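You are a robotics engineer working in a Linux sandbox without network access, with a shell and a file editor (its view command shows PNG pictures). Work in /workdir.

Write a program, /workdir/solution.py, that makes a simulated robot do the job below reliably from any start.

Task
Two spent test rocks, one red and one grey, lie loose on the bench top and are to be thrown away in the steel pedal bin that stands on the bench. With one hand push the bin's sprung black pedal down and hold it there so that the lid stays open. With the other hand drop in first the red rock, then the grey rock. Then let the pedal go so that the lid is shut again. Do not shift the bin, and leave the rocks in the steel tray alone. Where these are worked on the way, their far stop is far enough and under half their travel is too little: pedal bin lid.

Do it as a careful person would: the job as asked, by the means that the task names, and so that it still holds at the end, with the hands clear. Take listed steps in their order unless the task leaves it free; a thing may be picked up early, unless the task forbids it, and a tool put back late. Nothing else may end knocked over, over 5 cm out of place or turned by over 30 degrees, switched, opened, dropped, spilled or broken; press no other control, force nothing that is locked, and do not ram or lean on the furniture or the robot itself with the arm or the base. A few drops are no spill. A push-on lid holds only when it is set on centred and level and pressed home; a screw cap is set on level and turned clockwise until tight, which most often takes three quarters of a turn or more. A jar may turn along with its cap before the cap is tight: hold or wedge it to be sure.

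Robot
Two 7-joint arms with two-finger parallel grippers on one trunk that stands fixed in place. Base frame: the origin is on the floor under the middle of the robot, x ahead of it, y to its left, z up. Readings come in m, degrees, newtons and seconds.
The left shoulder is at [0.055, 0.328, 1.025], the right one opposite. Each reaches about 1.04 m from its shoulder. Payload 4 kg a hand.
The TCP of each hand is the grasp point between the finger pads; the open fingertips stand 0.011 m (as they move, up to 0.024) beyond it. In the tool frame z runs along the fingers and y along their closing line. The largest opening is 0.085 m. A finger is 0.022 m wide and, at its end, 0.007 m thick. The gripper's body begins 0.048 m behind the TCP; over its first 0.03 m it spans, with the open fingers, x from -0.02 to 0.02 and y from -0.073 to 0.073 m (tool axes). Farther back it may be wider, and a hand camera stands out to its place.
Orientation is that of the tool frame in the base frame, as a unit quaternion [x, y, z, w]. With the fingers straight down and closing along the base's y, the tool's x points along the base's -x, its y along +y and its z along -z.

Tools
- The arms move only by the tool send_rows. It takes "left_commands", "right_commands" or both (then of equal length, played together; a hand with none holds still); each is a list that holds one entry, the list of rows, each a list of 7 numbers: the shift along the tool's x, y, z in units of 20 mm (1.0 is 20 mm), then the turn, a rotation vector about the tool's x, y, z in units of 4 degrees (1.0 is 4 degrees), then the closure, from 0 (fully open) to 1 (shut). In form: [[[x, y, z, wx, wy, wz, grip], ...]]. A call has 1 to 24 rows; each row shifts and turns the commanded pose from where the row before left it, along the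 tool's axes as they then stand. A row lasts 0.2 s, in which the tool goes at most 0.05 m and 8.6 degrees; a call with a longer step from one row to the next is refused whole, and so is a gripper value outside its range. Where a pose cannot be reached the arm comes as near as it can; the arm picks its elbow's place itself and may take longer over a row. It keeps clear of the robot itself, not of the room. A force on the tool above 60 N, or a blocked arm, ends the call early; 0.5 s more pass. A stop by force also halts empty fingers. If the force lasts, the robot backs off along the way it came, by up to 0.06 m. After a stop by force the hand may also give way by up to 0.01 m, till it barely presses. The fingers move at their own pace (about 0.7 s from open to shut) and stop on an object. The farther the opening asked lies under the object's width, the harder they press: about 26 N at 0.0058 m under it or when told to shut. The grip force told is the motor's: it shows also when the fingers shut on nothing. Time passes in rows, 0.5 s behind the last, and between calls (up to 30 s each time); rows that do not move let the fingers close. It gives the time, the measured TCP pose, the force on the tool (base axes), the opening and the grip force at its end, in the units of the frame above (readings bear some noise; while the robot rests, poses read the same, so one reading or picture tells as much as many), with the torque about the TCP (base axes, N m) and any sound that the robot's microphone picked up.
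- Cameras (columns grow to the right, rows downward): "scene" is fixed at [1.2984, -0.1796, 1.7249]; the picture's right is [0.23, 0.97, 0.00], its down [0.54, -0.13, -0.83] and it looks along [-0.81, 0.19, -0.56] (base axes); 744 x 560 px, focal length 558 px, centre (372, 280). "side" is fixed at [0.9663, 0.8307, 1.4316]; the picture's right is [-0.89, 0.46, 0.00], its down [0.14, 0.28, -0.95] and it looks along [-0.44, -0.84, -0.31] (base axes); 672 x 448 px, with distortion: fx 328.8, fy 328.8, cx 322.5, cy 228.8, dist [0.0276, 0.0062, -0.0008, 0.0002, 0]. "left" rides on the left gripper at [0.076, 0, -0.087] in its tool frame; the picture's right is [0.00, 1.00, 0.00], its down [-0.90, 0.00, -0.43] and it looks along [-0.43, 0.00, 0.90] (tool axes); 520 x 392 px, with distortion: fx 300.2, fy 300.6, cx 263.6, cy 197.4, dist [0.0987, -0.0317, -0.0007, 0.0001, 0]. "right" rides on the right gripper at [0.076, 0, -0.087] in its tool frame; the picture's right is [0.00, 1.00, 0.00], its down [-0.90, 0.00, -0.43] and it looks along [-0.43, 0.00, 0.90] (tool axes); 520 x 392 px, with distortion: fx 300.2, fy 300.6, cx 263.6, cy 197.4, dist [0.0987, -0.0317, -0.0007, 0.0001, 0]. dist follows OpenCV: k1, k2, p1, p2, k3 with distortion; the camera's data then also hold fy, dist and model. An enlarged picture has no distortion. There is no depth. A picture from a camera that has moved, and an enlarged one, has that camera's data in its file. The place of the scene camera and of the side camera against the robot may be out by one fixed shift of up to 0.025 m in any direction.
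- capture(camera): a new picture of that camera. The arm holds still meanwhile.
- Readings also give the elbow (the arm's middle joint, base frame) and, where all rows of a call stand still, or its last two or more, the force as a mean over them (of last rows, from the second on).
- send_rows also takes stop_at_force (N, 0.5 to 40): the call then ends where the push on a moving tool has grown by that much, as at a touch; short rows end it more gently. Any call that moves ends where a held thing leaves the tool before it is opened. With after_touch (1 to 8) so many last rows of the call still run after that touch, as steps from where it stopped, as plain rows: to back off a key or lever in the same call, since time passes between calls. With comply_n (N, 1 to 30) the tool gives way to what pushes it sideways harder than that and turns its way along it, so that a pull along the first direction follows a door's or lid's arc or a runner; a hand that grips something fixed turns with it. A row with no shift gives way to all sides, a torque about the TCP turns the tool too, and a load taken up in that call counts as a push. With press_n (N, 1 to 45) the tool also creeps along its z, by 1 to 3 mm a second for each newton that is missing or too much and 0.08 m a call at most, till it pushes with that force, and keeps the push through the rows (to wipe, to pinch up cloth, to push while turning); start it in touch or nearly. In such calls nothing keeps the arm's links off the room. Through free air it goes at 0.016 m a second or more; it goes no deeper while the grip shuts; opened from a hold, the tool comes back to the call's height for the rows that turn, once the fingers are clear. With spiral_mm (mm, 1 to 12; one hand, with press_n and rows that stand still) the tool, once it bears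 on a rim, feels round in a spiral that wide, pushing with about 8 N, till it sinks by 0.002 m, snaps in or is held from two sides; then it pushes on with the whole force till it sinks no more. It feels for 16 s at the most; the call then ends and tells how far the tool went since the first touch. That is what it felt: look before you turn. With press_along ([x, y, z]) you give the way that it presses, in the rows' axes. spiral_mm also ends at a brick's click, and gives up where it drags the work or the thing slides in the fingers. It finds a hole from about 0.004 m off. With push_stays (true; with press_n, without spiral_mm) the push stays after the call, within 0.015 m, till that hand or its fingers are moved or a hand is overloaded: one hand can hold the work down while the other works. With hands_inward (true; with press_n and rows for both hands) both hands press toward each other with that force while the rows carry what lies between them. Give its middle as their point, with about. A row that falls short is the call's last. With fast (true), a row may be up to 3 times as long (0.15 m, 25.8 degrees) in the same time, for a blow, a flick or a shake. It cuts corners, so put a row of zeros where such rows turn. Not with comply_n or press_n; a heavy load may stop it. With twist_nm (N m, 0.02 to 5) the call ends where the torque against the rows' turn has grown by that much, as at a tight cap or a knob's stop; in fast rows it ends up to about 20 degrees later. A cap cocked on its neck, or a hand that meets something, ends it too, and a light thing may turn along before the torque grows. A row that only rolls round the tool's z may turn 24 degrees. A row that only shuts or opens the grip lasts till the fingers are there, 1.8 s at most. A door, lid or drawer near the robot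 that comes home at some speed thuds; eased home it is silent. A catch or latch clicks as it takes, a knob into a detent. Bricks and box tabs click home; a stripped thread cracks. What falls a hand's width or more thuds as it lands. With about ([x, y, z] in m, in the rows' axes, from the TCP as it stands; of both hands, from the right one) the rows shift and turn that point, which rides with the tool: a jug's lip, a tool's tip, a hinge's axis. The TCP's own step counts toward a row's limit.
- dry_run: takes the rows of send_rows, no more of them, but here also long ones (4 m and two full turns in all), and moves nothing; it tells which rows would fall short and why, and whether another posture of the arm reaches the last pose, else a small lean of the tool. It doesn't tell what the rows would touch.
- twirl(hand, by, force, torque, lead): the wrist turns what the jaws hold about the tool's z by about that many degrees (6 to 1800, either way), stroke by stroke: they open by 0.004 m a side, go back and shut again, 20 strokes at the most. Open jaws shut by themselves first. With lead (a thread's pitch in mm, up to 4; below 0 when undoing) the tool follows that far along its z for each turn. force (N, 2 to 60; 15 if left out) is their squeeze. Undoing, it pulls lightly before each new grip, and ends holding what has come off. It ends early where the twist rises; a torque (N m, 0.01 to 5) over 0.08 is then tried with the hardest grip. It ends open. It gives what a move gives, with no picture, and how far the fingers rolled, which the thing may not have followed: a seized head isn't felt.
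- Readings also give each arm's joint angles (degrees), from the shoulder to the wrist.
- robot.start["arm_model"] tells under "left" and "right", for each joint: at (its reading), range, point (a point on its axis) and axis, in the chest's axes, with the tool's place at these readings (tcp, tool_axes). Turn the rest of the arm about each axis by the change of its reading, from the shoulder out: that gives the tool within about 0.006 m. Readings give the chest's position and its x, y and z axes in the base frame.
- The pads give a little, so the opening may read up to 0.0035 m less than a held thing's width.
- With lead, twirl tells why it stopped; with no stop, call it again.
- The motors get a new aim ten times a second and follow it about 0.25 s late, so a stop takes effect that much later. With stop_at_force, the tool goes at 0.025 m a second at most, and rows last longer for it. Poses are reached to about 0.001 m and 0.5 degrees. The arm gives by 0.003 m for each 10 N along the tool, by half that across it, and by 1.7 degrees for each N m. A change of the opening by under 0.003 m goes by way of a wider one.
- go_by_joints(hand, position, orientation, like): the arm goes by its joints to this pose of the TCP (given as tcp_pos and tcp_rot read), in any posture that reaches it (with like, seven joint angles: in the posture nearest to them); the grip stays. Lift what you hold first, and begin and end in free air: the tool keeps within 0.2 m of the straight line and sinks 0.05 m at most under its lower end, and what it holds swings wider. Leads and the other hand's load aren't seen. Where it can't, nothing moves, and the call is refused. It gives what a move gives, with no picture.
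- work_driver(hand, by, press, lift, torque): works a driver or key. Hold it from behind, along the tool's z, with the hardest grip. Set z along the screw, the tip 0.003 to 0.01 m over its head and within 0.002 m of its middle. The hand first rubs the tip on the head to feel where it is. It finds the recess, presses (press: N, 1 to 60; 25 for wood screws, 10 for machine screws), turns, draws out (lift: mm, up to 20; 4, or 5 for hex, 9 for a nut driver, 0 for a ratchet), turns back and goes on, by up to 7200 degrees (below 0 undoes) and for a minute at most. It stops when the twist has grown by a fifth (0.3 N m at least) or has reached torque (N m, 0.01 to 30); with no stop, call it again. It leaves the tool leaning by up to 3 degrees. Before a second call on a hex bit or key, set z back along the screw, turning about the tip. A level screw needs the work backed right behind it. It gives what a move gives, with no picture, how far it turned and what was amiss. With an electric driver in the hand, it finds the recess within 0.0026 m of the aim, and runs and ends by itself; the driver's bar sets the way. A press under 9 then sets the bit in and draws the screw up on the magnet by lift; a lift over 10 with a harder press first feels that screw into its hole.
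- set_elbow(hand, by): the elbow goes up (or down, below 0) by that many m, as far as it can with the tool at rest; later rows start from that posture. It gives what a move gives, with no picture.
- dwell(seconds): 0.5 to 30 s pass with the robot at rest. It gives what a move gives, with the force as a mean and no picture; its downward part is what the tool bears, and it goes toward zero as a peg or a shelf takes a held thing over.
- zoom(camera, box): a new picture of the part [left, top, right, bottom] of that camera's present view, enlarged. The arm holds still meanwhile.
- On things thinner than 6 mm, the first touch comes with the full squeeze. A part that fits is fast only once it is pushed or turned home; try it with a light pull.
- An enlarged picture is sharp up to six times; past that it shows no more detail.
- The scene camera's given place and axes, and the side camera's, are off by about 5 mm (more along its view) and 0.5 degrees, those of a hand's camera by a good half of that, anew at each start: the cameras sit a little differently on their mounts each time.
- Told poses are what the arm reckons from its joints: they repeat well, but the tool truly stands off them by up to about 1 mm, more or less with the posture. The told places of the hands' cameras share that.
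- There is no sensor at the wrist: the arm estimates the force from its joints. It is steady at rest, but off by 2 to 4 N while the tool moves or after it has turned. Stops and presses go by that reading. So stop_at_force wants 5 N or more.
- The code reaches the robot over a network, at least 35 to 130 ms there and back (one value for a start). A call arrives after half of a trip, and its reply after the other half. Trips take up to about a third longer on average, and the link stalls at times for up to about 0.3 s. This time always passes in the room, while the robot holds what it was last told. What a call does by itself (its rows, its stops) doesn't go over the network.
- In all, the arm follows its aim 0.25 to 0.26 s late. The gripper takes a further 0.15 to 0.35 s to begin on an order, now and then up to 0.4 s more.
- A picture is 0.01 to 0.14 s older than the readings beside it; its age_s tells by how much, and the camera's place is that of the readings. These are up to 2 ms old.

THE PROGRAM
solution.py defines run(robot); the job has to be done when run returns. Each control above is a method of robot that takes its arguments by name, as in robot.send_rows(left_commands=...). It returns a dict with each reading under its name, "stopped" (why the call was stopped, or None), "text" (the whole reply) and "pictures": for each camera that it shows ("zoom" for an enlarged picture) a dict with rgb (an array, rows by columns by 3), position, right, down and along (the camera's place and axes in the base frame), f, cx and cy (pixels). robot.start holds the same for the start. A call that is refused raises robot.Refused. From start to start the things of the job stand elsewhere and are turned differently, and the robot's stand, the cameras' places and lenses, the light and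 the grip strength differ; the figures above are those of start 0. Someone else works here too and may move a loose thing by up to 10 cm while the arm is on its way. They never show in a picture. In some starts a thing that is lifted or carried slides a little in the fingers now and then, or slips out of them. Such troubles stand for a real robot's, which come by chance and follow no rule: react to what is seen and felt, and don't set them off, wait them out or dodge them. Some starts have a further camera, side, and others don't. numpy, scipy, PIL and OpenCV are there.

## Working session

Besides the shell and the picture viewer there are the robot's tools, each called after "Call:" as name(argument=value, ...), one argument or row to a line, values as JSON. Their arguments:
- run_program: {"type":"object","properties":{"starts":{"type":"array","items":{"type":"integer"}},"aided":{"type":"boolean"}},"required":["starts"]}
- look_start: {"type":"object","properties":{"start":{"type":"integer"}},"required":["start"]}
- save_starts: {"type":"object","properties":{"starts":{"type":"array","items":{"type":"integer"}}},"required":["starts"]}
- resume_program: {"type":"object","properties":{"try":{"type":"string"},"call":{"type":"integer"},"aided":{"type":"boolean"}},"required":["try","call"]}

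Start 0 reads:
t: 0.0
left_tcp_pos: [0.3735, 0.3355, 1.1296]
left_tcp_rot: [0.0, 1.0, 0.0, 0.0]
left_ft_force: [0.0, 0.0, 0.0]
left_wrist_torque: [0.0, 0.0, 0.0]
left_gripper_width: 0.0853
left_grip_force: 0.1
left_joint angles: [-106.6, -14.7, -83.4, 89.8, -14.6, 91.8, -157.1]
left_elbow: [0.0818, 0.219, 1.4301]
right_tcp_pos: [0.3735, -0.3351, 1.1292]
right_tcp_rot: [0.0, 1.0, 0.0, 0.0]
right_ft_force: [0.0, 0.0, 0.0]
right_wrist_torque: [0.0, 0.0, 0.0]
right_gripper_width: 0.0853
right_grip_force: 0.0
right_joint angles: [-109.7, -22.0, -76.3, 89.9, -21.4, 95.2, -147.6]
right_elbow: [0.105, -0.1719, 1.412]
chest position: [-0.0, -0.0001, 1.0247]
chest axes: [[1.0, 0.0, 0.0], [0.0, 1.0, 0.0], [0.0, 0.0, 1.0]]
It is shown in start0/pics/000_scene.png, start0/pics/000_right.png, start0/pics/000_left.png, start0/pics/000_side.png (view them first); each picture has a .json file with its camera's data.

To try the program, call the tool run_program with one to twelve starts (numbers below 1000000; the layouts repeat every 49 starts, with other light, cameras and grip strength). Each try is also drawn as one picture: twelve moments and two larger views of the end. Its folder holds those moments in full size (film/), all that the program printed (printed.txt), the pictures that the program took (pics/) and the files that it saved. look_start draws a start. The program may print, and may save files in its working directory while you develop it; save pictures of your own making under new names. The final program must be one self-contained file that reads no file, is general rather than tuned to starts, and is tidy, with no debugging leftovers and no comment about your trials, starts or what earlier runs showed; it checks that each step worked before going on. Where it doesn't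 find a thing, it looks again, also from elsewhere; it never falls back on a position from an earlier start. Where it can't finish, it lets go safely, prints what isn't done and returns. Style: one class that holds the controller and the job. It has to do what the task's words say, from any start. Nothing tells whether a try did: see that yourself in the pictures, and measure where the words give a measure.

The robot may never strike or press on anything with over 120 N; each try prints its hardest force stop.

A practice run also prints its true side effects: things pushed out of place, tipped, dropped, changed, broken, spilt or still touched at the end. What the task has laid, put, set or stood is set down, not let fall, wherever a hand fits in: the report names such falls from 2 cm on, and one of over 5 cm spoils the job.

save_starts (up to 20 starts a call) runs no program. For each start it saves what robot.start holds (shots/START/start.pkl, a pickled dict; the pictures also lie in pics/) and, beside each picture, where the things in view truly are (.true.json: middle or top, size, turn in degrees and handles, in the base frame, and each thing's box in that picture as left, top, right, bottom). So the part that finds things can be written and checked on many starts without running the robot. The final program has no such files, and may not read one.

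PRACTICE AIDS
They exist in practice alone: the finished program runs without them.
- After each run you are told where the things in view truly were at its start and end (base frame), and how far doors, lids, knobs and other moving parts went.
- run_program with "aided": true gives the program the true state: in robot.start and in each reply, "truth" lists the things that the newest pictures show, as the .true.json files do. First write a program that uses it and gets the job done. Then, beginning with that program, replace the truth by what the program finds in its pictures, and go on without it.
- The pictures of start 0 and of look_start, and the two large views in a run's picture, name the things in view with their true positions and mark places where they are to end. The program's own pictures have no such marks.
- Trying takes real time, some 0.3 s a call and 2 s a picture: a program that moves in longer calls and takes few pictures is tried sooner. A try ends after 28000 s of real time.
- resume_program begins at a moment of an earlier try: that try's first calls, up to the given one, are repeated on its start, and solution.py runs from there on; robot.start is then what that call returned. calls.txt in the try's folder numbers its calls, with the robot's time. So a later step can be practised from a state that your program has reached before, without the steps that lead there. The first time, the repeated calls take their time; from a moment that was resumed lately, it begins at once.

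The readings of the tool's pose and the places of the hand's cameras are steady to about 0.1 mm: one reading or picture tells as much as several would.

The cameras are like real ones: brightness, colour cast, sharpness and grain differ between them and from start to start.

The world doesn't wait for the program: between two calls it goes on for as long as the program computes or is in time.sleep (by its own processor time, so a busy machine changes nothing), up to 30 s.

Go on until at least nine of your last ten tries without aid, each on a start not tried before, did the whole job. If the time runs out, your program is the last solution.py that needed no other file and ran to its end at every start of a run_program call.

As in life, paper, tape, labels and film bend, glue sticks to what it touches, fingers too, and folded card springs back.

```bash
cd /workdir; ls -laR . | head -50; for f in start0/pics/*.json; do echo $f; cat $f; echo; done; nproc; free -g; python3 -V
```

```text
.:
total 16
drwxr-xr-x  4 agent agent 4096 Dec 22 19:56 .
drwxr-xr-x 22 root  root  4096 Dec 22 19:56 ..
drwxr-xr-x  2 agent agent 4096 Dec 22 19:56 pics
drwxr-xr-x  3 agent agent 4096 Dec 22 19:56 start0

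./pics:
total 8
drwxr-xr-x 2 agent agent 4096 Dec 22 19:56 .
drwxr-xr-x 4 agent agent 4096 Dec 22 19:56 ..

./start0:
total 12
drwxr-xr-x 3 agent agent 4096 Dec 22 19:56 .
drwxr-xr-x 4 agent agent 4096 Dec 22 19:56 ..
drwxr-xr-x 2 agent agent 4096 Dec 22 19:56 pics

./start0/pics:
total 1588
drwxr-xr-x 2 agent agent   4096 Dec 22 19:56 .
drwxr-xr-x 3 agent agent   4096 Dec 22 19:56 ..
-rw-r--r-- 1 agent agent    273 Jan  1  1970 000_left.json
-rw-r--r-- 1 agent agent 232353 Jan  1  1970 000_left.png
-rw-r--r-- 1 agent agent    274 Jan  1  1970 000_right.json
-rw-r--r-- 1 agent agent 245276 Jan  1  1970 000_right.png
-rw-r--r-- 1 agent agent    195 Jan  1  1970 000_scene.json
-rw-r--r-- 1 agent agent 650096 Jan  1  1970 000_scene.png
-rw-r--r-- 1 agent agent    275 Jan  1  1970 000_side.json
-rw-r--r-- 1 agent agent 468892 Jan  1  1970 000_side.png
start0/pics/000_left.json
{"position": [0.2969, 0.3353, 1.2163], "right": [0.0008, 1.0, 0.0007], "down": [0.9021, -0.001, 0.4316], "along": [0.4316, 0.0003, -0.9021], "f": 300.2, "cx": 263.6, "cy": 197.4, "fy": 300.6, "dist": [0.0987, -0.0317, -0.0007, 0.0001, 0], "model": "radial", "age_s": 0.018}
start0/pics/000_right.json
{"position": [0.2966, -0.3353, 1.2155], "right": [0.0008, 1.0, -0.0], "down": [0.9024, -0.0007, 0.4309], "along": [0.4309, -0.0005, -0.9024], "f": 300.2, "cx": 263.6, "cy": 197.4, "fy": 300.6, "dist": [0.0987, -0.0317, -0.0007, 0.0001, 0], "model": "radial", "age_s": 0.022}
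start0/pics/000_scene.json
{"position": [1.2984, -0.1796, 1.7249], "right": [0.2295, 0.9733, 0.0], "down": [0.5429, -0.128, -0.83], "along": [-0.8079, 0.1905, -0.5577], "f": 558.3, "cx": 372.0, "cy": 280.0, "age_s": 0.109}
start0/pics/000_side.json
{"position": [0.9663, 0.8307, 1.4316], "right": [-0.8885, 0.4588, 0.0], "down": [0.1436, 0.2781, -0.9498], "along": [-0.4357, -0.8439, -0.313], "f": 328.8, "cx": 322.5, "cy": 228.8, "fy": 328.8, "dist": [0.0276, 0.0062, -0.0008, 0.0002, 0], "model": "radial", "age_s": 0.124}
2
               total        used        free      shared  buff/cache   available
Mem:               3           0           3           0           0           3
Swap:              0           0           0
Python 3.13.15
```

View /workdir/start0/pics/000_scene.png

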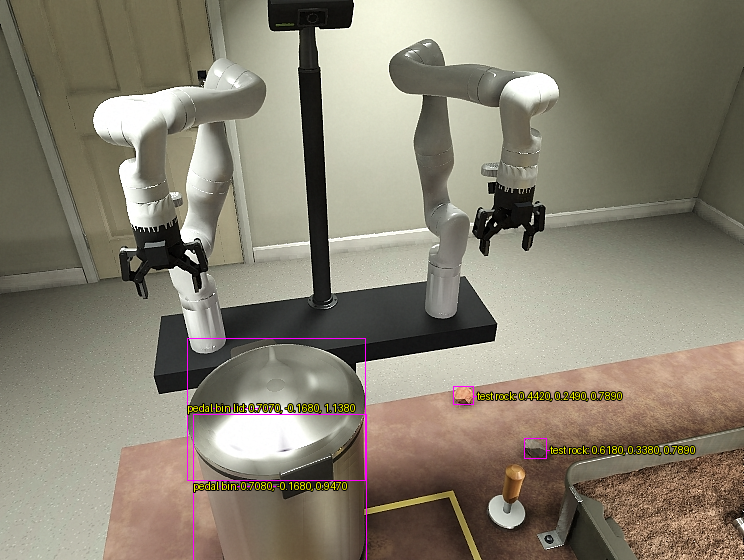

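View /workdir/start0/pics/000_side.png

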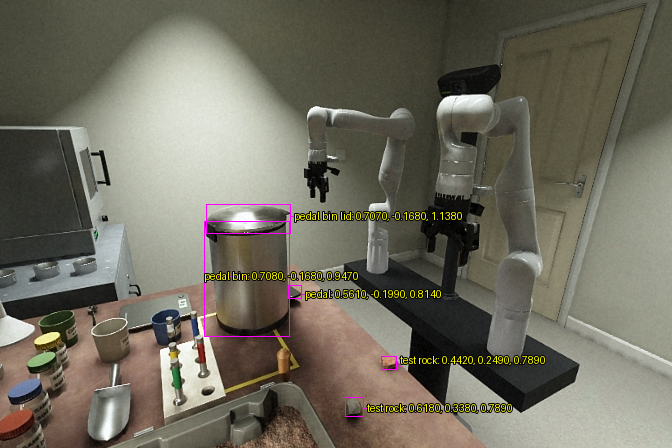

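View /workdir/start0/pics/000_left.png

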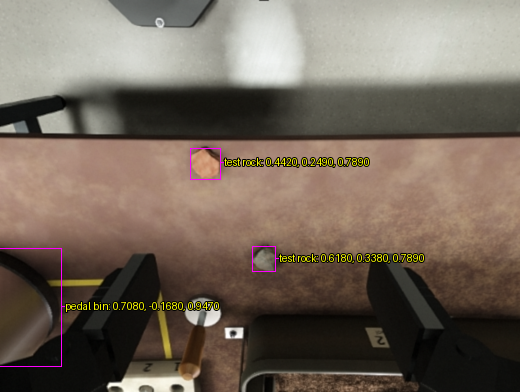

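View /workdir/start0/pics/000_right.png

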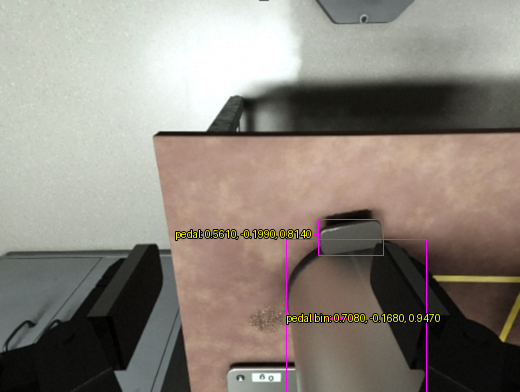

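Call:
save_starts(
  starts=[0,1,2,3,4,5,6,7,8,9,10,11,12,13,14,15,16,17,18,19],
)

```text
shots/0: start.pkl, pics/000_scene.true.json, pics/000_right.true.json, pics/000_left.true.json, pics/000_side.true.json
shots/1: start.pkl, pics/000_scene.true.json, pics/000_right.true.json, pics/000_left.true.json, pics/000_side.true.json
shots/2: start.pkl, pics/000_scene.true.json, pics/000_right.true.json, pics/000_left.true.json, pics/000_side.true.json
shots/3: start.pkl, pics/000_scene.true.json, pics/000_right.true.json, pics/000_left.true.json, pics/000_side.true.json
shots/4: start.pkl, pics/000_scene.true.json, pics/000_right.true.json, pics/000_left.true.json, pics/000_side.true.json
shots/5: start.pkl, pics/000_scene.true.json, pics/000_right.true.json, pics/000_left.true.json, pics/000_side.true.json
shots/6: start.pkl, pics/000_scene.true.json, pics/000_right.true.json, pics/000_left.true.json, pics/000_side.true.json
shots/7: start.pkl, pics/000_scene.true.json, pics/000_right.true.json, pics/000_left.true.json, pics/000_side.true.json
shots/8: start.pkl, pics/000_scene.true.json, pics/000_right.true.json, pics/000_left.true.json, pics/000_side.true.json
shots/9: start.pkl, pics/000_scene.true.json, pics/000_right.true.json, pics/000_left.true.json, pics/000_side.true.json
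shots/10: start.pkl, pics/000_scene.true.json, pics/000_right.true.json, pics/000_left.true.json, pics/000_side.true.json
shots/11: start.pkl, pics/000_scene.true.json, pics/000_right.true.json, pics/000_left.true.json, pics/000_side.true.json
shots/12: start.pkl, pics/000_scene.true.json, pics/000_right.true.json, pics/000_left.true.json, pics/000_side.true.json
shots/13: start.pkl, pics/000_scene.true.json, pics/000_right.true.json, pics/000_left.true.json, pics/000_side.true.json
shots/14: start.pkl, pics/000_scene.true.json, pics/000_right.true.json, pics/000_left.true.json, pics/000_side.true.json
shots/15: start.pkl, pics/000_scene.true.json, pics/000_right.true.json, pics/000_left.true.json, pics/000_side.true.json
shots/16: start.pkl, pics/000_scene.true.json, pics/000_right.true.json, pics/000_left.true.json, pics/000_side.true.json
shots/17: start.pkl, pics/000_scene.true.json, pics/000_right.true.json, pics/000_left.true.json, pics/000_side.true.json
shots/18: start.pkl, pics/000_scene.true.json, pics/000_right.true.json, pics/000_left.true.json, pics/000_side.true.json
shots/19: start.pkl, pics/000_scene.true.json, pics/000_right.true.json, pics/000_left.true.json, pics/000_side.true.json
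```

```bash
cd /workdir; ls shots/1 shots/1/pics; cat shots/0/pics/*.true.json; python3 -c "
import pickle,numpy as np
d=pickle.load(open('shots/0/start.pkl','rb'))
for k,v in d.items():
    if k=='pictures':
        for c,p in v.items(): print(c,{a:(b if a!='rgb' else b.shape) for a,b in p.items()})
    else: print(k,repr(v))
"
```

```text
shots/1:
pics
start.pkl

shots/1/pics:
000_left.json
000_left.png
000_left.true.json
000_right.json
000_right.png
000_right.true.json
000_scene.json
000_scene.png
000_scene.true.json
000_side.json
000_side.png
000_side.true.json
{"time_s": 0.0, "things": [{"name": "pedal bin lid", "centre": [0.707, -0.168, 1.138], "handles": [[0.574, -0.196, 1.126]], "moves": "turns", "axis": [-0.21, 0.98, 0.0], "pivot": [0.83, -0.142, 1.124], "now": -0.0, "shut_open": [0.0, 94.0]}, {"name": "test rock", "centre": [0.442, 0.249, 0.789], "size": [0.048, 0.045, 0.028], "yaw": 36.0, "tilt": 4, "foot_top_z": [0.772, 0.805], "box": [190, 148, 220, 179]}, {"name": "pedal bin", "centre": [0.708, -0.168, 0.947], "size": [0.25, 0.25, 0.345], "yaw": -78.0, "tilt": 0, "foot_top_z": [0.775, 1.12], "box": [-6, 248, 61, 366]}, {"name": "test rock", "centre": [0.618, 0.338, 0.789], "size": [0.049, 0.039, 0.029], "yaw": 29.0, "tilt": 5, "foot_top_z": [0.772, 0.806], "box": [252, 246, 275, 271]}, {"name": "pedal", "centre": [0.561, -0.199, 0.814], "handles": [[0.558, -0.2, 0.819]], "moves": "turns", "axis": [0.21, -0.98, 0.0], "pivot": [0.801, -0.148, 0.811], "now": -0.0, "shut_open": [0.0, 6.0]}]}{"time_s": 0.0, "things": [{"name": "pedal bin lid", "centre": [0.707, -0.168, 1.138], "handles": [[0.574, -0.196, 1.126]], "moves": "turns", "axis": [-0.21, 0.98, 0.0], "pivot": [0.83, -0.142, 1.124], "now": -0.0, "shut_open": [0.0, 94.0]}, {"name": "test rock", "centre":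 [0.442, 0.249, 0.789], "size": [0.048, 0.045, 0.028], "yaw": 36.0, "tilt": 4, "foot_top_z": [0.772, 0.805]}, {"name": "pedal bin", "centre": [0.708, -0.168, 0.947], "size": [0.25, 0.25, 0.345], "yaw": -78.0, "tilt": 0, "foot_top_z": [0.775, 1.12], "box": [286, 239, 426, 398]}, {"name": "test rock", "centre": [0.618, 0.338, 0.789], "size": [0.049, 0.039, 0.029], "yaw": 29.0, "tilt": 5, "foot_top_z": [0.772, 0.806]}, {"name": "pedal", "centre": [0.561, -0.199, 0.814], "handles": [[0.558, -0.2, 0.819]], "moves": "turns", "axis": [0.21, -0.98, 0.0], "pivot": [0.801, -0.148, 0.811], "now": -0.0, "shut_open": [0.0, 6.0], "box": [318, 219, 383, 255]}]}{"time_s": 0.0, "things": [{"name": "pedal bin lid", "centre": [0.707, -0.168, 1.138], "handles": [[0.574, -0.196, 1.126]], "moves": "turns", "axis": [-0.21, 0.98, 0.0], "pivot": [0.83, -0.142, 1.124], "now": -0.0, "shut_open": [0.0, 94.0], "box": [187, 338, 365, 480]}, {"name": "test rock", "centre": [0.442, 0.249, 0.789], "size": [0.048, 0.045, 0.028], "yaw": 36.0, "tilt": 4, "foot_top_z": [0.772, 0.805], "box": [453, 386, 473, 404]}, {"name": "pedal bin", "centre": [0.708, -0.168, 0.947], "size": [0.25, 0.25, 0.345], "yaw": -78.0, "tilt": 0, "foot_top_z": [0.775, 1.12], "box": [193, 414, 366, 560]}, {"name": "test rock", "centre": [0.618, 0.338, 0.789], "size": [0.049, 0.039, 0.029], "yaw": 29.0, "tilt": 5, "foot_top_z": [0.772, 0.806], "box": [524, 438, 546, 458]}, {"name": "pedal", "centre": [0.561, -0.199, 0.814], "handles": [[0.558, -0.2, 0.819]], "moves": "turns", "axis": [0.21, -0.98, 0.0], "pivot": [0.801, -0.148, 0.811], "now": -0.0, "shut_open": [0.0, 6.0]}]}{"time_s": 0.0, "things": [{"name": "pedal bin lid", "centre": [0.707, -0.168, 1.138], "handles": [[0.574, -0.196, 1.126]], "moves": "turns", "axis": [-0.21, 0.98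, 0.0], "pivot": [0.83, -0.142, 1.124], "now": -0.0, "shut_open": [0.0, 94.0], "box": [206, 204, 290, 233]}, {"name": "test rock", "centre": [0.442, 0.249, 0.789], "size": [0.048, 0.045, 0.028], "yaw": 36.0, "tilt": 4, "foot_top_z": [0.772, 0.805], "box": [381, 356, 396, 369]}, {"name": "pedal bin", "centre": [0.708, -0.168, 0.947], "size": [0.25, 0.25, 0.345], "yaw": -78.0, "tilt": 0, "foot_top_z": [0.775, 1.12], "box": [204, 221, 289, 336]}, {"name": "test rock", "centre": [0.618, 0.338, 0.789], "size": [0.049, 0.039, 0.029], "yaw": 29.0, "tilt": 5, "foot_top_z": [0.772, 0.806], "box": [345, 397, 363, 416]}, {"name": "pedal", "centre": [0.561, -0.199, 0.814], "handles": [[0.558, -0.2, 0.819]], "moves": "turns", "axis": [0.21, -0.98, 0.0], "pivot": [0.801, -0.148, 0.811], "now": -0.0, "shut_open": [0.0, 6.0], "box": [288, 285, 301, 298]}]}stopped None
text 't: 0.0\nleft_tcp_pos: [0.3735, 0.3355, 1.1296]\nleft_tcp_rot: [0.0, 1.0, 0.0, 0.0]\nleft_ft_force: [0.0, 0.0, 0.0]\nleft_wrist_torque: [0.0, 0.0, 0.0]\nleft_gripper_width: 0.0853\nleft_grip_force: 0.1\nleft_joint angles: [-106.6, -14.7, -83.4, 89.8, -14.6, 91.8, -157.1]\nleft_elbow: [0.0818, 0.219, 1.4301]\nright_tcp_pos: [0.3735, -0.3351, 1.1292]\nright_tcp_rot: [0.0, 1.0, 0.0, 0.0]\nright_ft_force: [0.0, 0.0, 0.0]\nright_wrist_torque: [0.0, 0.0, 0.0]\nright_gripper_width: 0.0853\nright_grip_force: 0.0\nright_joint angles: [-109.7, -22.0, -76.3, 89.9, -21.4, 95.2, -147.6]\nright_elbow: [0.105, -0.1719, 1.412]\nchest position: [-0.0, -0.0001, 1.0247]\nchest axes: [[1.0, 0.0, 0.0], [0.0, 1.0, 0.0], [0.0, 0.0, 1.0]]'
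t 0.0
left_tcp_pos [0.3735, 0.3355, 1.1296]
left_tcp_rot [0.0, 1.0, 0.0, 0.0]
left_ft_force [0.0, 0.0, 0.0]
left_wrist_torque [0.0, 0.0, 0.0]
left_gripper_width 0.0853
left_grip_force 0.1
left_joint angles [-106.6, -14.7, -83.4, 89.8, -14.6, 91.8, -157.1]
left_elbow [0.0818, 0.219, 1.4301]
right_tcp_pos [0.3735, -0.3351, 1.1292]
right_tcp_rot [0.0, 1.0, 0.0, 0.0]
right_ft_force [0.0, 0.0, 0.0]
right_wrist_torque [0.0, 0.0, 0.0]
right_gripper_width 0.0853
right_grip_force 0.0
right_joint angles [-109.7, -22.0, -76.3, 89.9, -21.4, 95.2, -147.6]
right_elbow [0.105, -0.1719, 1.412]
chest position [-0.0, -0.0001, 1.0247]
chest axes [[1.0, 0.0, 0.0], [0.0, 1.0, 0.0], [0.0, 0.0, 1.0]]
scene {'position': array([ 1.2984, -0.1796,  1.7249]), 'right': array([0.2295, 0.9733, 0.    ]), 'down': array([ 0.5429, -0.128 , -0.83  ]), 'along': array([-0.8079,  0.1905, -0.5577]), 'f': 558.3, 'cx': 372.0, 'cy': 280.0, 'age_s': 0.109, 'rgb': (560, 744, 3)}
right {'position': array([ 0.2966, -0.3353,  1.2155]), 'right': array([ 8.e-04,  1.e+00, -0.e+00]), 'down': array([ 9.024e-01, -7.000e-04,  4.309e-01]), 'along': array([ 4.309e-01, -5.000e-04, -9.024e-01]), 'f': 300.2, 'cx': 263.6, 'cy': 197.4, 'fy': 300.6, 'dist': array([ 0.0987, -0.0317, -0.0007,  0.0001,  0.    ]), 'model': 'radial', 'age_s': 0.022, 'rgb': (392, 520, 3)}
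left {'position': array([0.2969, 0.3353, 1.2163]), 'right': array([8.e-04, 1.e+00, 7.e-04]), 'down': array([ 0.9021, -0.001 ,  0.4316]), 'along': array([ 4.316e-01,  3.000e-04, -9.021e-01]), 'f': 300.2, 'cx': 263.6, 'cy': 197.4, 'fy': 300.6, 'dist': array([ 0.0987, -0.0317, -0.0007,  0.0001,  0.    ]), 'model': 'radial', 'age_s': 0.018, 'rgb': (392, 520, 3)}
side {'position': array([0.9663, 0.8307, 1.4316]), 'right': array([-0.8885,  0.4588,  0.    ]), 'down': array([ 0.1436,  0.2781, -0.9498]), 'along': array([-0.4357, -0.8439, -0.313 ]), 'f': 328.8, 'cx': 322.5, 'cy': 228.8, 'fy': 328.8, 'dist': array([ 0.0276,  0.0062, -0.0008,  0.0002,  0.    ]), 'model': 'radial', 'age_s': 0.124, 'rgb': (448, 672, 3)}
arm_model {'left': {'at': [-106.59, -14.65, -83.36, 89.79, -14.6, 91.85, -157.06], 'range': [[-175.0, 175.0], [-126.0, 126.0], [-175.0, 175.0], [2.0, 145.0], [-175.0, 175.0], [-117.0, 117.0], [-175.0, 175.0]], 'point': [[0.06, 0.33, -0.1284], [0.0548, 0.3285, 0.0], [0.0639, 0.2756, 0.2035], [0.0816, 0.219, 0.4055], [0.2759, 0.2946, 0.4107], [0.3734, 0.3357, 0.4142], [0.3736, 0.3355, 0.2467]], 'axis': [[0.0, 0.0, -1.0], [-0.9584, -0.2855, 0.0], [0.0722, -0.2424, 0.9675], [-0.3851, 0.888, 0.2512], [0.9203, 0.3898, 0.0328], [-0.39, 0.9208, -0.0007], [0.0008, -0.0004, -1.0]], 'slides': [False, False, False, False, False, False, False], 'tcp': [0.3737, 0.3354, 0.1047], 'tool_axes': [[-1.0, -0.0002, -0.0008], [-0.0002, 1.0, -0.0004], [0.0008, -0.0004, -1.0]]}, 'right': {'at': [-109.68, -22.04, -76.29, 89.86, -21.44, 95.2, -147.58], 'range': [[-175.0, 175.0], [-126.0, 126.0], [-175.0, 175.0], [2.0, 145.0], [-175.0, 175.0], [-117.0, 117.0], [-175.0, 175.0]], 'point': [[0.06, -0.33, -0.1284], [0.0549, -0.3282, 0.0], [0.0755, -0.2517, 0.195], [0.1055, -0.1725, 0.3877], [0.2841,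 -0.2787, 0.4044], [0.3733, -0.335, 0.414], [0.3734, -0.335, 0.2466]], 'axis': [[0.0, 0.0, 1.0], [0.9416, -0.3368, 0.0], [-0.1264, -0.3534, -0.9269], [0.5265, 0.768, -0.3646], [-0.841, 0.5332, -0.0912], [0.5355, 0.8445, -0.0006], [-0.0002, 0.0008, 1.0]], 'slides': [False, False, False, False, False, False, False], 'tcp': [0.3735, -0.3351, 0.1045], 'tool_axes': [[-1.0, -0.0007, -0.0002], [-0.0007, 1.0, -0.0008], [0.0002, -0.0008, -1.0]]}}
```

```bash
cd /workdir; mkdir -p dev; cat > dev/summ.py <<'E'
import pickle,json,glob,sys,os
import numpy as np
for s in sorted(int(x) for x in os.listdir('shots')):
    d=pickle.load(open(f'shots/{s}/start.pkl','rb'))
    th={}
    for f in glob.glob(f'shots/{s}/pics/*.true.json'):
        for t in json.load(open(f))['things']:
            th[(t['name'],tuple(t['centre']))]=t
    print(s,list(d['pictures']),d['left_tcp_pos'],d['right_tcp_pos'],d['chest position'],d['left_tcp_rot'],d['right_tcp_rot'])
    for k,t in sorted(th.items()):
        print('    ',{a:b for a,b in t.items() if a not in('box','moves','now','tilt')})
E
python3 dev/summ.py
```

```text
0 ['scene', 'right', 'left', 'side'] [0.3735, 0.3355, 1.1296] [0.3735, -0.3351, 1.1292] [-0.0, -0.0001, 1.0247] [0.0, 1.0, 0.0, 0.0] [0.0, 1.0, 0.0, 0.0]
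     {'name': 'pedal', 'centre': [0.561, -0.199, 0.814], 'handles': [[0.558, -0.2, 0.819]], 'axis': [0.21, -0.98, 0.0], 'pivot': [0.801, -0.148, 0.811], 'shut_open': [0.0, 6.0]}
     {'name': 'pedal bin', 'centre': [0.708, -0.168, 0.947], 'size': [0.25, 0.25, 0.345], 'yaw': -78.0, 'foot_top_z': [0.775, 1.12]}
     {'name': 'pedal bin lid', 'centre': [0.707, -0.168, 1.138], 'handles': [[0.574, -0.196, 1.126]], 'axis': [-0.21, 0.98, 0.0], 'pivot': [0.83, -0.142, 1.124], 'shut_open': [0.0, 94.0]}
     {'name': 'test rock', 'centre': [0.442, 0.249, 0.789], 'size': [0.048, 0.045, 0.028], 'yaw': 36.0, 'foot_top_z': [0.772, 0.805]}
     {'name': 'test rock', 'centre': [0.618, 0.338, 0.789], 'size': [0.049, 0.039, 0.029], 'yaw': 29.0, 'foot_top_z': [0.772, 0.806]}
1 ['scene', 'right', 'left', 'side'] [0.3735, 0.3355, 1.1294] [0.3739, -0.3353, 1.1297] [-0.0002, -0.0, 1.0248] [0.0, 1.0, -0.001, 0.0] [-0.001, 1.0, 0.0, 0.001]
     {'name': 'pedal', 'centre': [0.521, -0.321, 0.814], 'handles': [[0.519, -0.323, 0.819]], 'axis': [0.73, -0.69, 0.0], 'pivot': [0.689, -0.143, 0.811], 'shut_open': [0.0, 6.0]}
     {'name': 'pedal bin', 'centre': [0.624, -0.212, 0.947], 'size': [0.25, 0.25, 0.345], 'yaw': -43.0, 'foot_top_z': [0.775, 1.12]}
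     {'name': 'pedal bin lid', 'centre': [0.623, -0.213, 1.138], 'handles': [[0.53, -0.312, 1.126]], 'axis': [-0.73, 0.69, 0.0], 'pivot': [0.71, -0.121, 1.124], 'shut_open': [0.0, 94.0]}
     {'name': 'test rock', 'centre': [0.424, 0.084, 0.789], 'size': [0.048, 0.045, 0.028], 'yaw': 139.0, 'foot_top_z': [0.772, 0.805]}
     {'name': 'test rock', 'centre': [0.497, 0.236, 0.789], 'size': [0.049, 0.039, 0.029], 'yaw': 153.0, 'foot_top_z': [0.772, 0.806]}
2 ['scene', 'right', 'left', 'side'] [0.3737, 0.3362, 1.1298] [0.3739, -0.3356, 1.1294] [-0.0001, 0.0, 1.0249] [-0.002, 1.0, 0.0, 0.001] [0.0, 1.0, 0.0, 0.001]
     {'name': 'pedal bin', 'centre': [0.646, -0.197, 0.947], 'size': [0.25, 0.25, 0.345], 'yaw': 169.0, 'foot_top_z': [0.775, 1.12]}
     {'name': 'pedal bin lid', 'centre': [0.646, -0.196, 1.138], 'handles': [[0.672, -0.062, 1.126]], 'axis': [0.98, -0.19, 0.0], 'pivot': [0.622, -0.32, 1.124], 'shut_open': [0.0, 94.0]}
     {'name': 'soil tamper', 'centre': [0.62, 0.18, 0.842], 'size': [0.07, 0.07, 0.135], 'yaw': -90.0, 'foot_top_z': [0.775, 0.91]}
     {'name': 'test rock', 'centre': [0.481, 0.119, 0.789], 'size': [0.048, 0.045, 0.028], 'yaw': 46.0, 'foot_top_z': [0.772, 0.805]}
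     {'name': 'test rock', 'centre': [0.563, 0.305, 0.789], 'size': [0.049, 0.039, 0.029], 'yaw': 34.0, 'foot_top_z': [0.772, 0.806]}
3 ['scene', 'right', 'left', 'side'] [0.3735, 0.3352, 1.1297] [0.3741, -0.3353, 1.1295] [-0.0001, -0.0001, 1.0246] [0.001, 1.0, -0.001, 0.0] [-0.001, 1.0, 0.0, 0.001]
     {'name': 'pedal bin', 'centre': [0.67, -0.344, 0.947], 'size': [0.25, 0.25, 0.345], 'yaw': 0.0, 'foot_top_z': [0.775, 1.12]}
     {'name': 'pedal bin lid', 'centre': [0.67, -0.345, 1.138], 'handles': [[0.67, -0.481, 1.126]], 'axis': [-1.0, 0.0, 0.0], 'pivot': [0.67, -0.219, 1.124], 'shut_open': [0.0, 94.0]}
     {'name': 'test rock', 'centre': [0.512, -0.169, 0.789], 'size': [0.048, 0.045, 0.028], 'yaw': -53.0, 'foot_top_z': [0.772, 0.805]}
     {'name': 'test rock', 'centre': [0.648, 0.009, 0.789], 'size': [0.049, 0.039, 0.029], 'yaw': 154.0, 'foot_top_z': [0.772, 0.806]}
4 ['scene', 'right', 'left', 'side'] [0.3734, 0.3355, 1.1293] [0.3735, -0.3356, 1.1288] [-0.0001, 0.0, 1.0248] [0.0, 1.0, 0.0, 0.0] [-0.001, 1.0, 0.0, -0.001]
     {'name': 'pedal', 'centre': [0.238, -0.624, 0.814], 'handles': [[0.235, -0.623, 0.819]], 'axis': [-0.25, -0.97, 0.0], 'pivot': [0.475, -0.684, 0.811], 'shut_open': [0.0, 6.0]}
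     {'name': 'pedal bin', 'centre': [0.383, -0.66, 0.947], 'size': [0.25, 0.25, 0.345], 'yaw': -104.0, 'foot_top_z': [0.775, 1.12]}
     {'name': 'pedal bin lid', 'centre': [0.382, -0.66, 1.138], 'handles': [[0.25, -0.627, 1.126]], 'axis': [0.25, 0.97, 0.0], 'pivot': [0.504, -0.691, 1.124], 'shut_open': [0.0, 94.0]}
     {'name': 'test rock', 'centre': [0.47, -0.373, 0.789], 'size': [0.048, 0.045, 0.028], 'yaw': 51.0, 'foot_top_z': [0.772, 0.805]}
     {'name': 'test rock', 'centre': [0.573, -0.281, 0.789], 'size': [0.049, 0.039, 0.029], 'yaw': -153.0, 'foot_top_z': [0.772, 0.806]}
5 ['scene', 'right', 'left', 'side'] [0.3734, 0.3352, 1.1294] [0.3737, -0.3357, 1.1294] [0.0001, -0.0001, 1.0247] [0.0, 1.0, 0.0, 0.0] [0.0, 1.0, 0.0, 0.001]
     {'name': 'pedal bin', 'centre': [0.731, -0.042, 0.947], 'size': [0.25, 0.25, 0.345], 'yaw': -166.0, 'foot_top_z': [0.775, 1.12]}
     {'name': 'pedal bin lid', 'centre': [0.731, -0.041, 1.138], 'handles': [[0.697, 0.091, 1.126]], 'axis': [0.97, 0.25, 0.0], 'pivot': [0.762, -0.163, 1.124], 'shut_open': [0.0, 94.0]}
     {'name': 'test rock', 'centre': [0.563, 0.178, 0.789], 'size': [0.048, 0.045, 0.028], 'yaw': 158.0, 'foot_top_z': [0.772, 0.805]}
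     {'name': 'test rock', 'centre': [0.587, 0.452, 0.789], 'size': [0.049, 0.039, 0.029], 'yaw': -57.0, 'foot_top_z': [0.772, 0.806]}
6 ['scene', 'right', 'left', 'side'] [0.373, 0.3351, 1.129] [0.3735, -0.3357, 1.1292] [0.0, 0.0001, 1.0246] [0.0, 1.0, -0.001, -0.001] [0.0, 1.0, 0.0, 0.001]
     {'name': 'pedal bin', 'centre': [0.729, -0.05, 0.947], 'size': [0.25, 0.25, 0.345], 'yaw': 0.0, 'foot_top_z': [0.775, 1.12]}
     {'name': 'pedal bin lid', 'centre': [0.729, -0.051, 1.138], 'handles': [[0.729, -0.187, 1.126]], 'axis': [-1.0, 0.0, 0.0], 'pivot': [0.729, 0.075, 1.124], 'shut_open': [0.0, 94.0]}
     {'name': 'test rock', 'centre': [0.466, 0.332, 0.789], 'size': [0.049, 0.039, 0.029], 'yaw': -69.0, 'foot_top_z': [0.772, 0.806]}
     {'name': 'test rock', 'centre': [0.555, 0.079, 0.789], 'size': [0.048, 0.045, 0.028], 'yaw': 36.0, 'foot_top_z': [0.772, 0.805]}
7 ['scene', 'right', 'left', 'side'] [0.3736, 0.3354, 1.1293] [0.3739, -0.3352, 1.1289] [-0.0001, -0.0002, 1.0249] [0.001, 1.0, -0.001, 0.0] [0.0, 1.0, 0.0, 0.0]
     {'name': 'pedal bin', 'centre': [0.714, -0.007, 0.947], 'size': [0.25, 0.25, 0.345], 'yaw': -94.0, 'foot_top_z': [0.775, 1.12]}
     {'name': 'pedal bin lid', 'centre': [0.713, -0.007, 1.138], 'handles': [[0.577, 0.002, 1.126]], 'axis': [0.07, 1.0, 0.0], 'pivot': [0.839, -0.016, 1.124], 'shut_open': [0.0, 94.0]}
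     {'name': 'test rock', 'centre': [0.524, 0.206, 0.789], 'size': [0.048, 0.045, 0.028], 'yaw': 107.0, 'foot_top_z': [0.772, 0.805]}
     {'name': 'test rock', 'centre': [0.622, 0.403, 0.789], 'size': [0.049, 0.039, 0.029], 'yaw': 126.0, 'foot_top_z': [0.772, 0.806]}
8 ['scene', 'right', 'left', 'side'] [0.3738, 0.3355, 1.1295] [0.3737, -0.3351, 1.1295] [0.0001, 0.0, 1.0248] [0.0, 1.0, -0.001, 0.001] [0.0, 1.0, 0.001, 0.001]
     {'name': 'pedal', 'centre': [0.564, -0.124, 0.814], 'handles': [[0.561, -0.123, 0.819]], 'axis': [-0.06, -1.0, 0.0], 'pivot': [0.809, -0.139, 0.811], 'shut_open': [0.0, 6.0]}
     {'name': 'pedal bin', 'centre': [0.714, -0.133, 0.947], 'size': [0.25, 0.25, 0.345], 'yaw': -94.0, 'foot_top_z': [0.775, 1.12]}
     {'name': 'pedal bin lid', 'centre': [0.713, -0.133, 1.138], 'handles': [[0.577, -0.124, 1.126]], 'axis': [0.06, 1.0, 0.0], 'pivot': [0.839, -0.141, 1.124], 'shut_open': [0.0, 94.0]}
     {'name': 'test rock', 'centre': [0.457, 0.264, 0.789], 'size': [0.048, 0.045, 0.028], 'yaw': -175.0, 'foot_top_z': [0.772, 0.805]}
     {'name': 'test rock', 'centre': [0.58, 0.512, 0.789], 'size': [0.049, 0.039, 0.029], 'yaw': -51.0, 'foot_top_z': [0.772, 0.806]}
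9 ['scene', 'right', 'left', 'side'] [0.3736, 0.3356, 1.1294] [0.3739, -0.3354, 1.1295] [-0.0001, -0.0, 1.0249] [0.001, 1.0, 0.001, 0.0] [0.0, 1.0, 0.0, 0.001]
     {'name': 'pedal', 'centre': [0.524, -0.175, 0.814], 'handles': [[0.521, -0.175, 0.819]], 'axis': [-0.11, -0.99, 0.0], 'pivot': [0.767, -0.203, 0.811], 'shut_open': [0.0, 6.0]}
     {'name': 'pedal bin', 'centre': [0.673, -0.192, 0.947], 'size': [0.25, 0.25, 0.345], 'yaw': -96.0, 'foot_top_z': [0.775, 1.12]}
     {'name': 'pedal bin lid', 'centre': [0.672, -0.192, 1.138], 'handles': [[0.537, -0.177, 1.126]], 'axis': [0.11, 0.99, 0.0], 'pivot': [0.797, -0.206, 1.124], 'shut_open': [0.0, 94.0]}
     {'name': 'test rock', 'centre': [0.579, 0.384, 0.789], 'size': [0.049, 0.039, 0.029], 'yaw': 60.0, 'foot_top_z': [0.772, 0.806]}
     {'name': 'test rock', 'centre': [0.622, 0.032, 0.789], 'size': [0.048, 0.045, 0.028], 'yaw': 4.0, 'foot_top_z': [0.772, 0.805]}
10 ['scene', 'right', 'left', 'side'] [0.3736, 0.3358, 1.1299] [0.3734, -0.3359, 1.1295] [-0.0, -0.0, 1.0247] [0.0, 1.0, -0.001, 0.0] [0.0, 1.0, 0.004, 0.002]
     {'name': 'pedal', 'centre': [0.529, -0.294, 0.814], 'handles': [[0.526, -0.295, 0.819]], 'axis': [0.26, -0.97, 0.0], 'pivot': [0.766, -0.23, 0.811], 'shut_open': [0.0, 6.0]}
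     {'name': 'pedal bin', 'centre': [0.674, -0.255, 0.947], 'size': [0.25, 0.25, 0.345], 'yaw': -75.0, 'foot_top_z': [0.775, 1.12]}
     {'name': 'pedal bin lid', 'centre': [0.673, -0.255, 1.138], 'handles': [[0.542, -0.29, 1.126]], 'axis': [-0.26, 0.97, 0.0], 'pivot': [0.795, -0.223, 1.124], 'shut_open': [0.0, 94.0]}
     {'name': 'soil tamper', 'centre': [0.593, 0.13, 0.842], 'size': [0.07, 0.07, 0.135], 'yaw': -90.0, 'foot_top_z': [0.775, 0.91]}
     {'name': 'test rock', 'centre': [0.428, 0.092, 0.789], 'size': [0.048, 0.045, 0.028], 'yaw': -80.0, 'foot_top_z': [0.772, 0.805]}
     {'name': 'test rock', 'centre': [0.554, 0.257, 0.789], 'size': [0.049, 0.039, 0.029], 'yaw': 16.0, 'foot_top_z': [0.772, 0.806]}
11 ['scene', 'right', 'left', 'side'] [0.3734, 0.3354, 1.1295] [0.3745, -0.3358, 1.1293] [-0.0, 0.0001, 1.0248] [0.0, 1.0, 0.0, 0.0] [0.0, 1.0, 0.0, 0.002]
     {'name': 'pedal bin', 'centre': [0.72, -0.279, 0.947], 'size': [0.25, 0.25, 0.345], 'yaw': 0.0, 'foot_top_z': [0.775, 1.12]}
     {'name': 'pedal bin lid', 'centre': [0.72, -0.28, 1.138], 'handles': [[0.72, -0.416, 1.126]], 'axis': [-1.0, 0.0, 0.0], 'pivot': [0.72, -0.154, 1.124], 'shut_open': [0.0, 94.0]}
     {'name': 'test rock', 'centre': [0.682, -0.059, 0.789], 'size': [0.048, 0.045, 0.028], 'yaw': -162.0, 'foot_top_z': [0.772, 0.805]}
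     {'name': 'test rock', 'centre': [0.697, 0.202, 0.789], 'size': [0.049, 0.039, 0.029], 'yaw': -177.0, 'foot_top_z': [0.772, 0.806]}
12 ['scene', 'right', 'left', 'side'] [0.3739, 0.3354, 1.1297] [0.3735, -0.3347, 1.1292] [0.0, 0.0001, 1.0248] [0.0, 1.0, 0.0, 0.001] [0.0, 1.0, 0.002, 0.0]
     {'name': 'pedal bin', 'centre': [0.681, -0.083, 0.947], 'size': [0.25, 0.25, 0.345], 'yaw': -174.0, 'foot_top_z': [0.775, 1.12]}
     {'name': 'pedal bin lid', 'centre': [0.681, -0.082, 1.138], 'handles': [[0.667, 0.053, 1.126]], 'axis': [1.0, 0.1, 0.0], 'pivot': [0.693, -0.207, 1.124], 'shut_open': [0.0, 94.0]}
     {'name': 'test rock', 'centre': [0.472, -0.04, 0.789], 'size': [0.048, 0.045, 0.028], 'yaw': 127.0, 'foot_top_z': [0.772, 0.805]}
     {'name': 'test rock', 'centre': [0.537, 0.204, 0.789], 'size': [0.049, 0.039, 0.029], 'yaw': 69.0, 'foot_top_z': [0.772, 0.806]}
13 ['scene', 'right', 'left', 'side'] [0.3731, 0.3366, 1.1293] [0.3741, -0.3353, 1.1297] [-0.0001, -0.0, 1.0247] [-0.001, 1.0, 0.0, 0.0] [-0.001, 1.0, 0.0, 0.001]
     {'name': 'pedal', 'centre': [0.618, -0.355, 0.814], 'handles': [[0.618, -0.358, 0.819]], 'axis': [0.99, -0.13, 0.0], 'pivot': [0.65, -0.112, 0.811], 'shut_open': [0.0, 6.0]}
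     {'name': 'pedal bin', 'centre': [0.638, -0.206, 0.947], 'size': [0.25, 0.25, 0.345], 'yaw': -7.0, 'foot_top_z': [0.775, 1.12]}
     {'name': 'pedal bin lid', 'centre': [0.638, -0.207, 1.138], 'handles': [[0.62, -0.342, 1.126]], 'axis': [-0.99, 0.13, 0.0], 'pivot': [0.654, -0.082, 1.124], 'shut_open': [0.0, 94.0]}
     {'name': 'test rock', 'centre': [0.383, -0.076, 0.789], 'size': [0.048, 0.045, 0.028], 'yaw': 160.0, 'foot_top_z': [0.772, 0.805]}
     {'name': 'test rock', 'centre': [0.578, 0.159, 0.789], 'size': [0.049, 0.039, 0.029], 'yaw': 49.0, 'foot_top_z': [0.772, 0.806]}
14 ['scene', 'right', 'left', 'side'] [0.3735, 0.3355, 1.1296] [0.3739, -0.3354, 1.1295] [0.0, 0.0, 1.0248] [0.0, 1.0, 0.0, 0.0] [-0.001, 1.0, -0.001, 0.001]
     {'name': 'pedal', 'centre': [0.562, -0.078, 0.814], 'handles': [[0.561, -0.08, 0.819]], 'axis': [0.91, -0.41, 0.0], 'pivot': [0.663, 0.146, 0.811], 'shut_open': [0.0, 6.0]}
     {'name': 'pedal bin', 'centre': [0.624, 0.059, 0.947], 'size': [0.25, 0.25, 0.345], 'yaw': -24.0, 'foot_top_z': [0.775, 1.12]}
     {'name': 'pedal bin lid', 'centre': [0.624, 0.058, 1.138], 'handles': [[0.567, -0.066, 1.126]], 'axis': [-0.91, 0.41, 0.0], 'pivot': [0.676, 0.173, 1.124], 'shut_open': [0.0, 94.0]}
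     {'name': 'soil tamper', 'centre': [0.69, 0.315, 0.842], 'size': [0.07, 0.07, 0.135], 'yaw': -90.0, 'foot_top_z': [0.775, 0.91]}
     {'name': 'test rock', 'centre': [0.4, 0.361, 0.789], 'size': [0.049, 0.039, 0.029], 'yaw': 144.0, 'foot_top_z': [0.772, 0.806]}
     {'name': 'test rock', 'centre': [0.493, 0.302, 0.789], 'size': [0.048, 0.045, 0.028], 'yaw': -125.0, 'foot_top_z': [0.772, 0.805]}
15 ['scene', 'right', 'left', 'side'] [0.3731, 0.336, 1.1286] [0.3735, -0.3357, 1.1296] [-0.0001, -0.0, 1.0248] [-0.003, 1.0, 0.0, -0.001] [0.001, 1.0, 0.0, 0.001]
     {'name': 'pedal', 'centre': [0.67, -0.399, 0.814], 'handles': [[0.67, -0.402, 0.819]], 'axis': [1.0, 0.0, 0.0], 'pivot': [0.67, -0.154, 0.811], 'shut_open': [0.0, 6.0]}
     {'name': 'pedal bin', 'centre': [0.67, -0.249, 0.947], 'size': [0.25, 0.25, 0.345], 'yaw': 0.0, 'foot_top_z': [0.775, 1.12]}
     {'name': 'pedal bin lid', 'centre': [0.67, -0.25, 1.138], 'handles': [[0.67, -0.386, 1.126]], 'axis': [-1.0, 0.0, 0.0], 'pivot': [0.67, -0.124, 1.124], 'shut_open': [0.0, 94.0]}
     {'name': 'test rock', 'centre': [0.606, 0.216, 0.789], 'size': [0.049, 0.039, 0.029], 'yaw': 15.0, 'foot_top_z': [0.772, 0.806]}
     {'name': 'test rock', 'centre': [0.624, -0.022, 0.789], 'size': [0.048, 0.045, 0.028], 'yaw': 101.0, 'foot_top_z': [0.772, 0.805]}
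16 ['scene', 'right', 'left', 'side'] [0.3735, 0.3356, 1.1295] [0.3738, -0.3357, 1.1294] [-0.0001, 0.0001, 1.0249] [0.0, 1.0, 0.0, 0.0] [0.001, 1.0, 0.0, 0.001]
     {'name': 'pedal bin', 'centre': [0.738, -0.15, 0.947], 'size': [0.25, 0.25, 0.345], 'yaw': 0.0, 'foot_top_z': [0.775, 1.12]}
     {'name': 'pedal bin lid', 'centre': [0.738, -0.151, 1.138], 'handles': [[0.738, -0.287, 1.126]], 'axis': [-1.0, 0.0, 0.0], 'pivot': [0.738, -0.025, 1.124], 'shut_open': [0.0, 94.0]}
     {'name': 'test rock', 'centre': [0.611, 0.199, 0.789], 'size': [0.049, 0.039, 0.029], 'yaw': 132.0, 'foot_top_z': [0.772, 0.806]}
     {'name': 'test rock', 'centre': [0.661, 0.015, 0.789], 'size': [0.048, 0.045, 0.028], 'yaw': 100.0, 'foot_top_z': [0.772, 0.805]}
17 ['scene', 'right', 'left', 'side'] [0.3732, 0.3354, 1.1292] [0.3738, -0.3354, 1.1298] [-0.0001, 0.0, 1.0247] [0.0, 1.0, 0.0, -0.001] [-0.001, 1.0, -0.001, 0.001]
     {'name': 'pedal bin', 'centre': [0.738, -0.176, 0.947], 'size': [0.25, 0.25, 0.345], 'yaw': -148.0, 'foot_top_z': [0.775, 1.12]}
     {'name': 'pedal bin lid', 'centre': [0.737, -0.175, 1.138], 'handles': [[0.665, -0.06, 1.126]], 'axis': [0.84, 0.54, 0.0], 'pivot': [0.805, -0.282, 1.124], 'shut_open': [0.0, 94.0]}
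     {'name': 'test rock', 'centre': [0.503, 0.1, 0.789], 'size': [0.048, 0.045, 0.028], 'yaw': 103.0, 'foot_top_z': [0.772, 0.805]}
     {'name': 'test rock', 'centre': [0.541, 0.368, 0.789], 'size': [0.049, 0.039, 0.029], 'yaw': 167.0, 'foot_top_z': [0.772, 0.806]}
18 ['scene', 'right', 'left', 'side'] [0.3735, 0.3353, 1.1294] [0.374, -0.335, 1.1295] [0.0001, -0.0, 1.0247] [0.0, 1.0, -0.001, 0.0] [0.0, 1.0, 0.003, 0.002]
     {'name': 'pedal', 'centre': [0.608, -0.3, 0.814], 'handles': [[0.608, -0.303, 0.819]], 'axis': [1.0, 0.0, 0.0], 'pivot': [0.608, -0.055, 0.811], 'shut_open': [0.0, 6.0]}
     {'name': 'pedal bin', 'centre': [0.608, -0.15, 0.947], 'size': [0.25, 0.25, 0.345], 'yaw': 0.0, 'foot_top_z': [0.775, 1.12]}
     {'name': 'pedal bin lid', 'centre': [0.608, -0.151, 1.138], 'handles': [[0.608, -0.287, 1.126]], 'axis': [-1.0, 0.0, 0.0], 'pivot': [0.608, -0.025, 1.124], 'shut_open': [0.0, 94.0]}
     {'name': 'test rock', 'centre': [0.437, 0.324, 0.789], 'size': [0.049, 0.039, 0.029], 'yaw': 87.0, 'foot_top_z': [0.772, 0.806]}
     {'name': 'test rock', 'centre': [0.589, 0.058, 0.789], 'size': [0.048, 0.045, 0.028], 'yaw': -14.0, 'foot_top_z': [0.772, 0.805]}
19 ['scene', 'right', 'left', 'side'] [0.3734, 0.3357, 1.1297] [0.3738, -0.3353, 1.1293] [0.0002, 0.0001, 1.0249] [0.0, 1.0, 0.0, 0.0] [-0.001, 1.0, 0.0, 0.001]
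     {'name': 'pedal bin', 'centre': [0.678, -0.28, 0.947], 'size': [0.25, 0.25, 0.345], 'yaw': 45.0, 'foot_top_z': [0.775, 1.12]}
     {'name': 'pedal bin lid', 'centre': [0.679, -0.281, 1.138], 'handles': [[0.775, -0.376, 1.126]], 'axis': [-0.7, -0.71, 0.0], 'pivot': [0.589, -0.192, 1.124], 'shut_open': [0.0, 94.0]}
     {'name': 'test rock', 'centre': [0.497, 0.195, 0.789], 'size': [0.048, 0.045, 0.028], 'yaw': 175.0, 'foot_top_z': [0.772, 0.805]}
     {'name': 'test rock', 'centre': [0.619, 0.303, 0.789], 'size': [0.049, 0.039, 0.029], 'yaw': -26.0, 'foot_top_z': [0.772, 0.806]}
```

```bash
cd /workdir; cat > dev/mont.py <<'E'
import sys,pickle,cv2,numpy as np
cam=sys.argv[1]; ss=[int(x) for x in sys.argv[3:]]
ims=[]
for s in ss:
    d=pickle.load(open(f'shots/{s}/start.pkl','rb'))
    if cam not in d['pictures']: continue
    im=cv2.resize(d['pictures'][cam]['rgb'][:,:,::-1],(480,360),interpolation=cv2.INTER_AREA).copy()
    cv2.putText(im,str(s),(5,25),0,0.9,(0,255,255),2)
    ims.append(im)
while len(ims)%4: ims.append(ims[0]*0)
cv2.imwrite(sys.argv[2],np.vstack([np.hstack(ims[i:i+4]) for i in range(0,len(ims),4)]))
E
python3 dev/mont.py scene dev/m1.png $(seq 0 19); python3 dev/mont.py left dev/m2.png $(seq 0 19); python3 dev/mont.py right dev/m3.png $(seq 0 19)
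```

```text
(no output)
```

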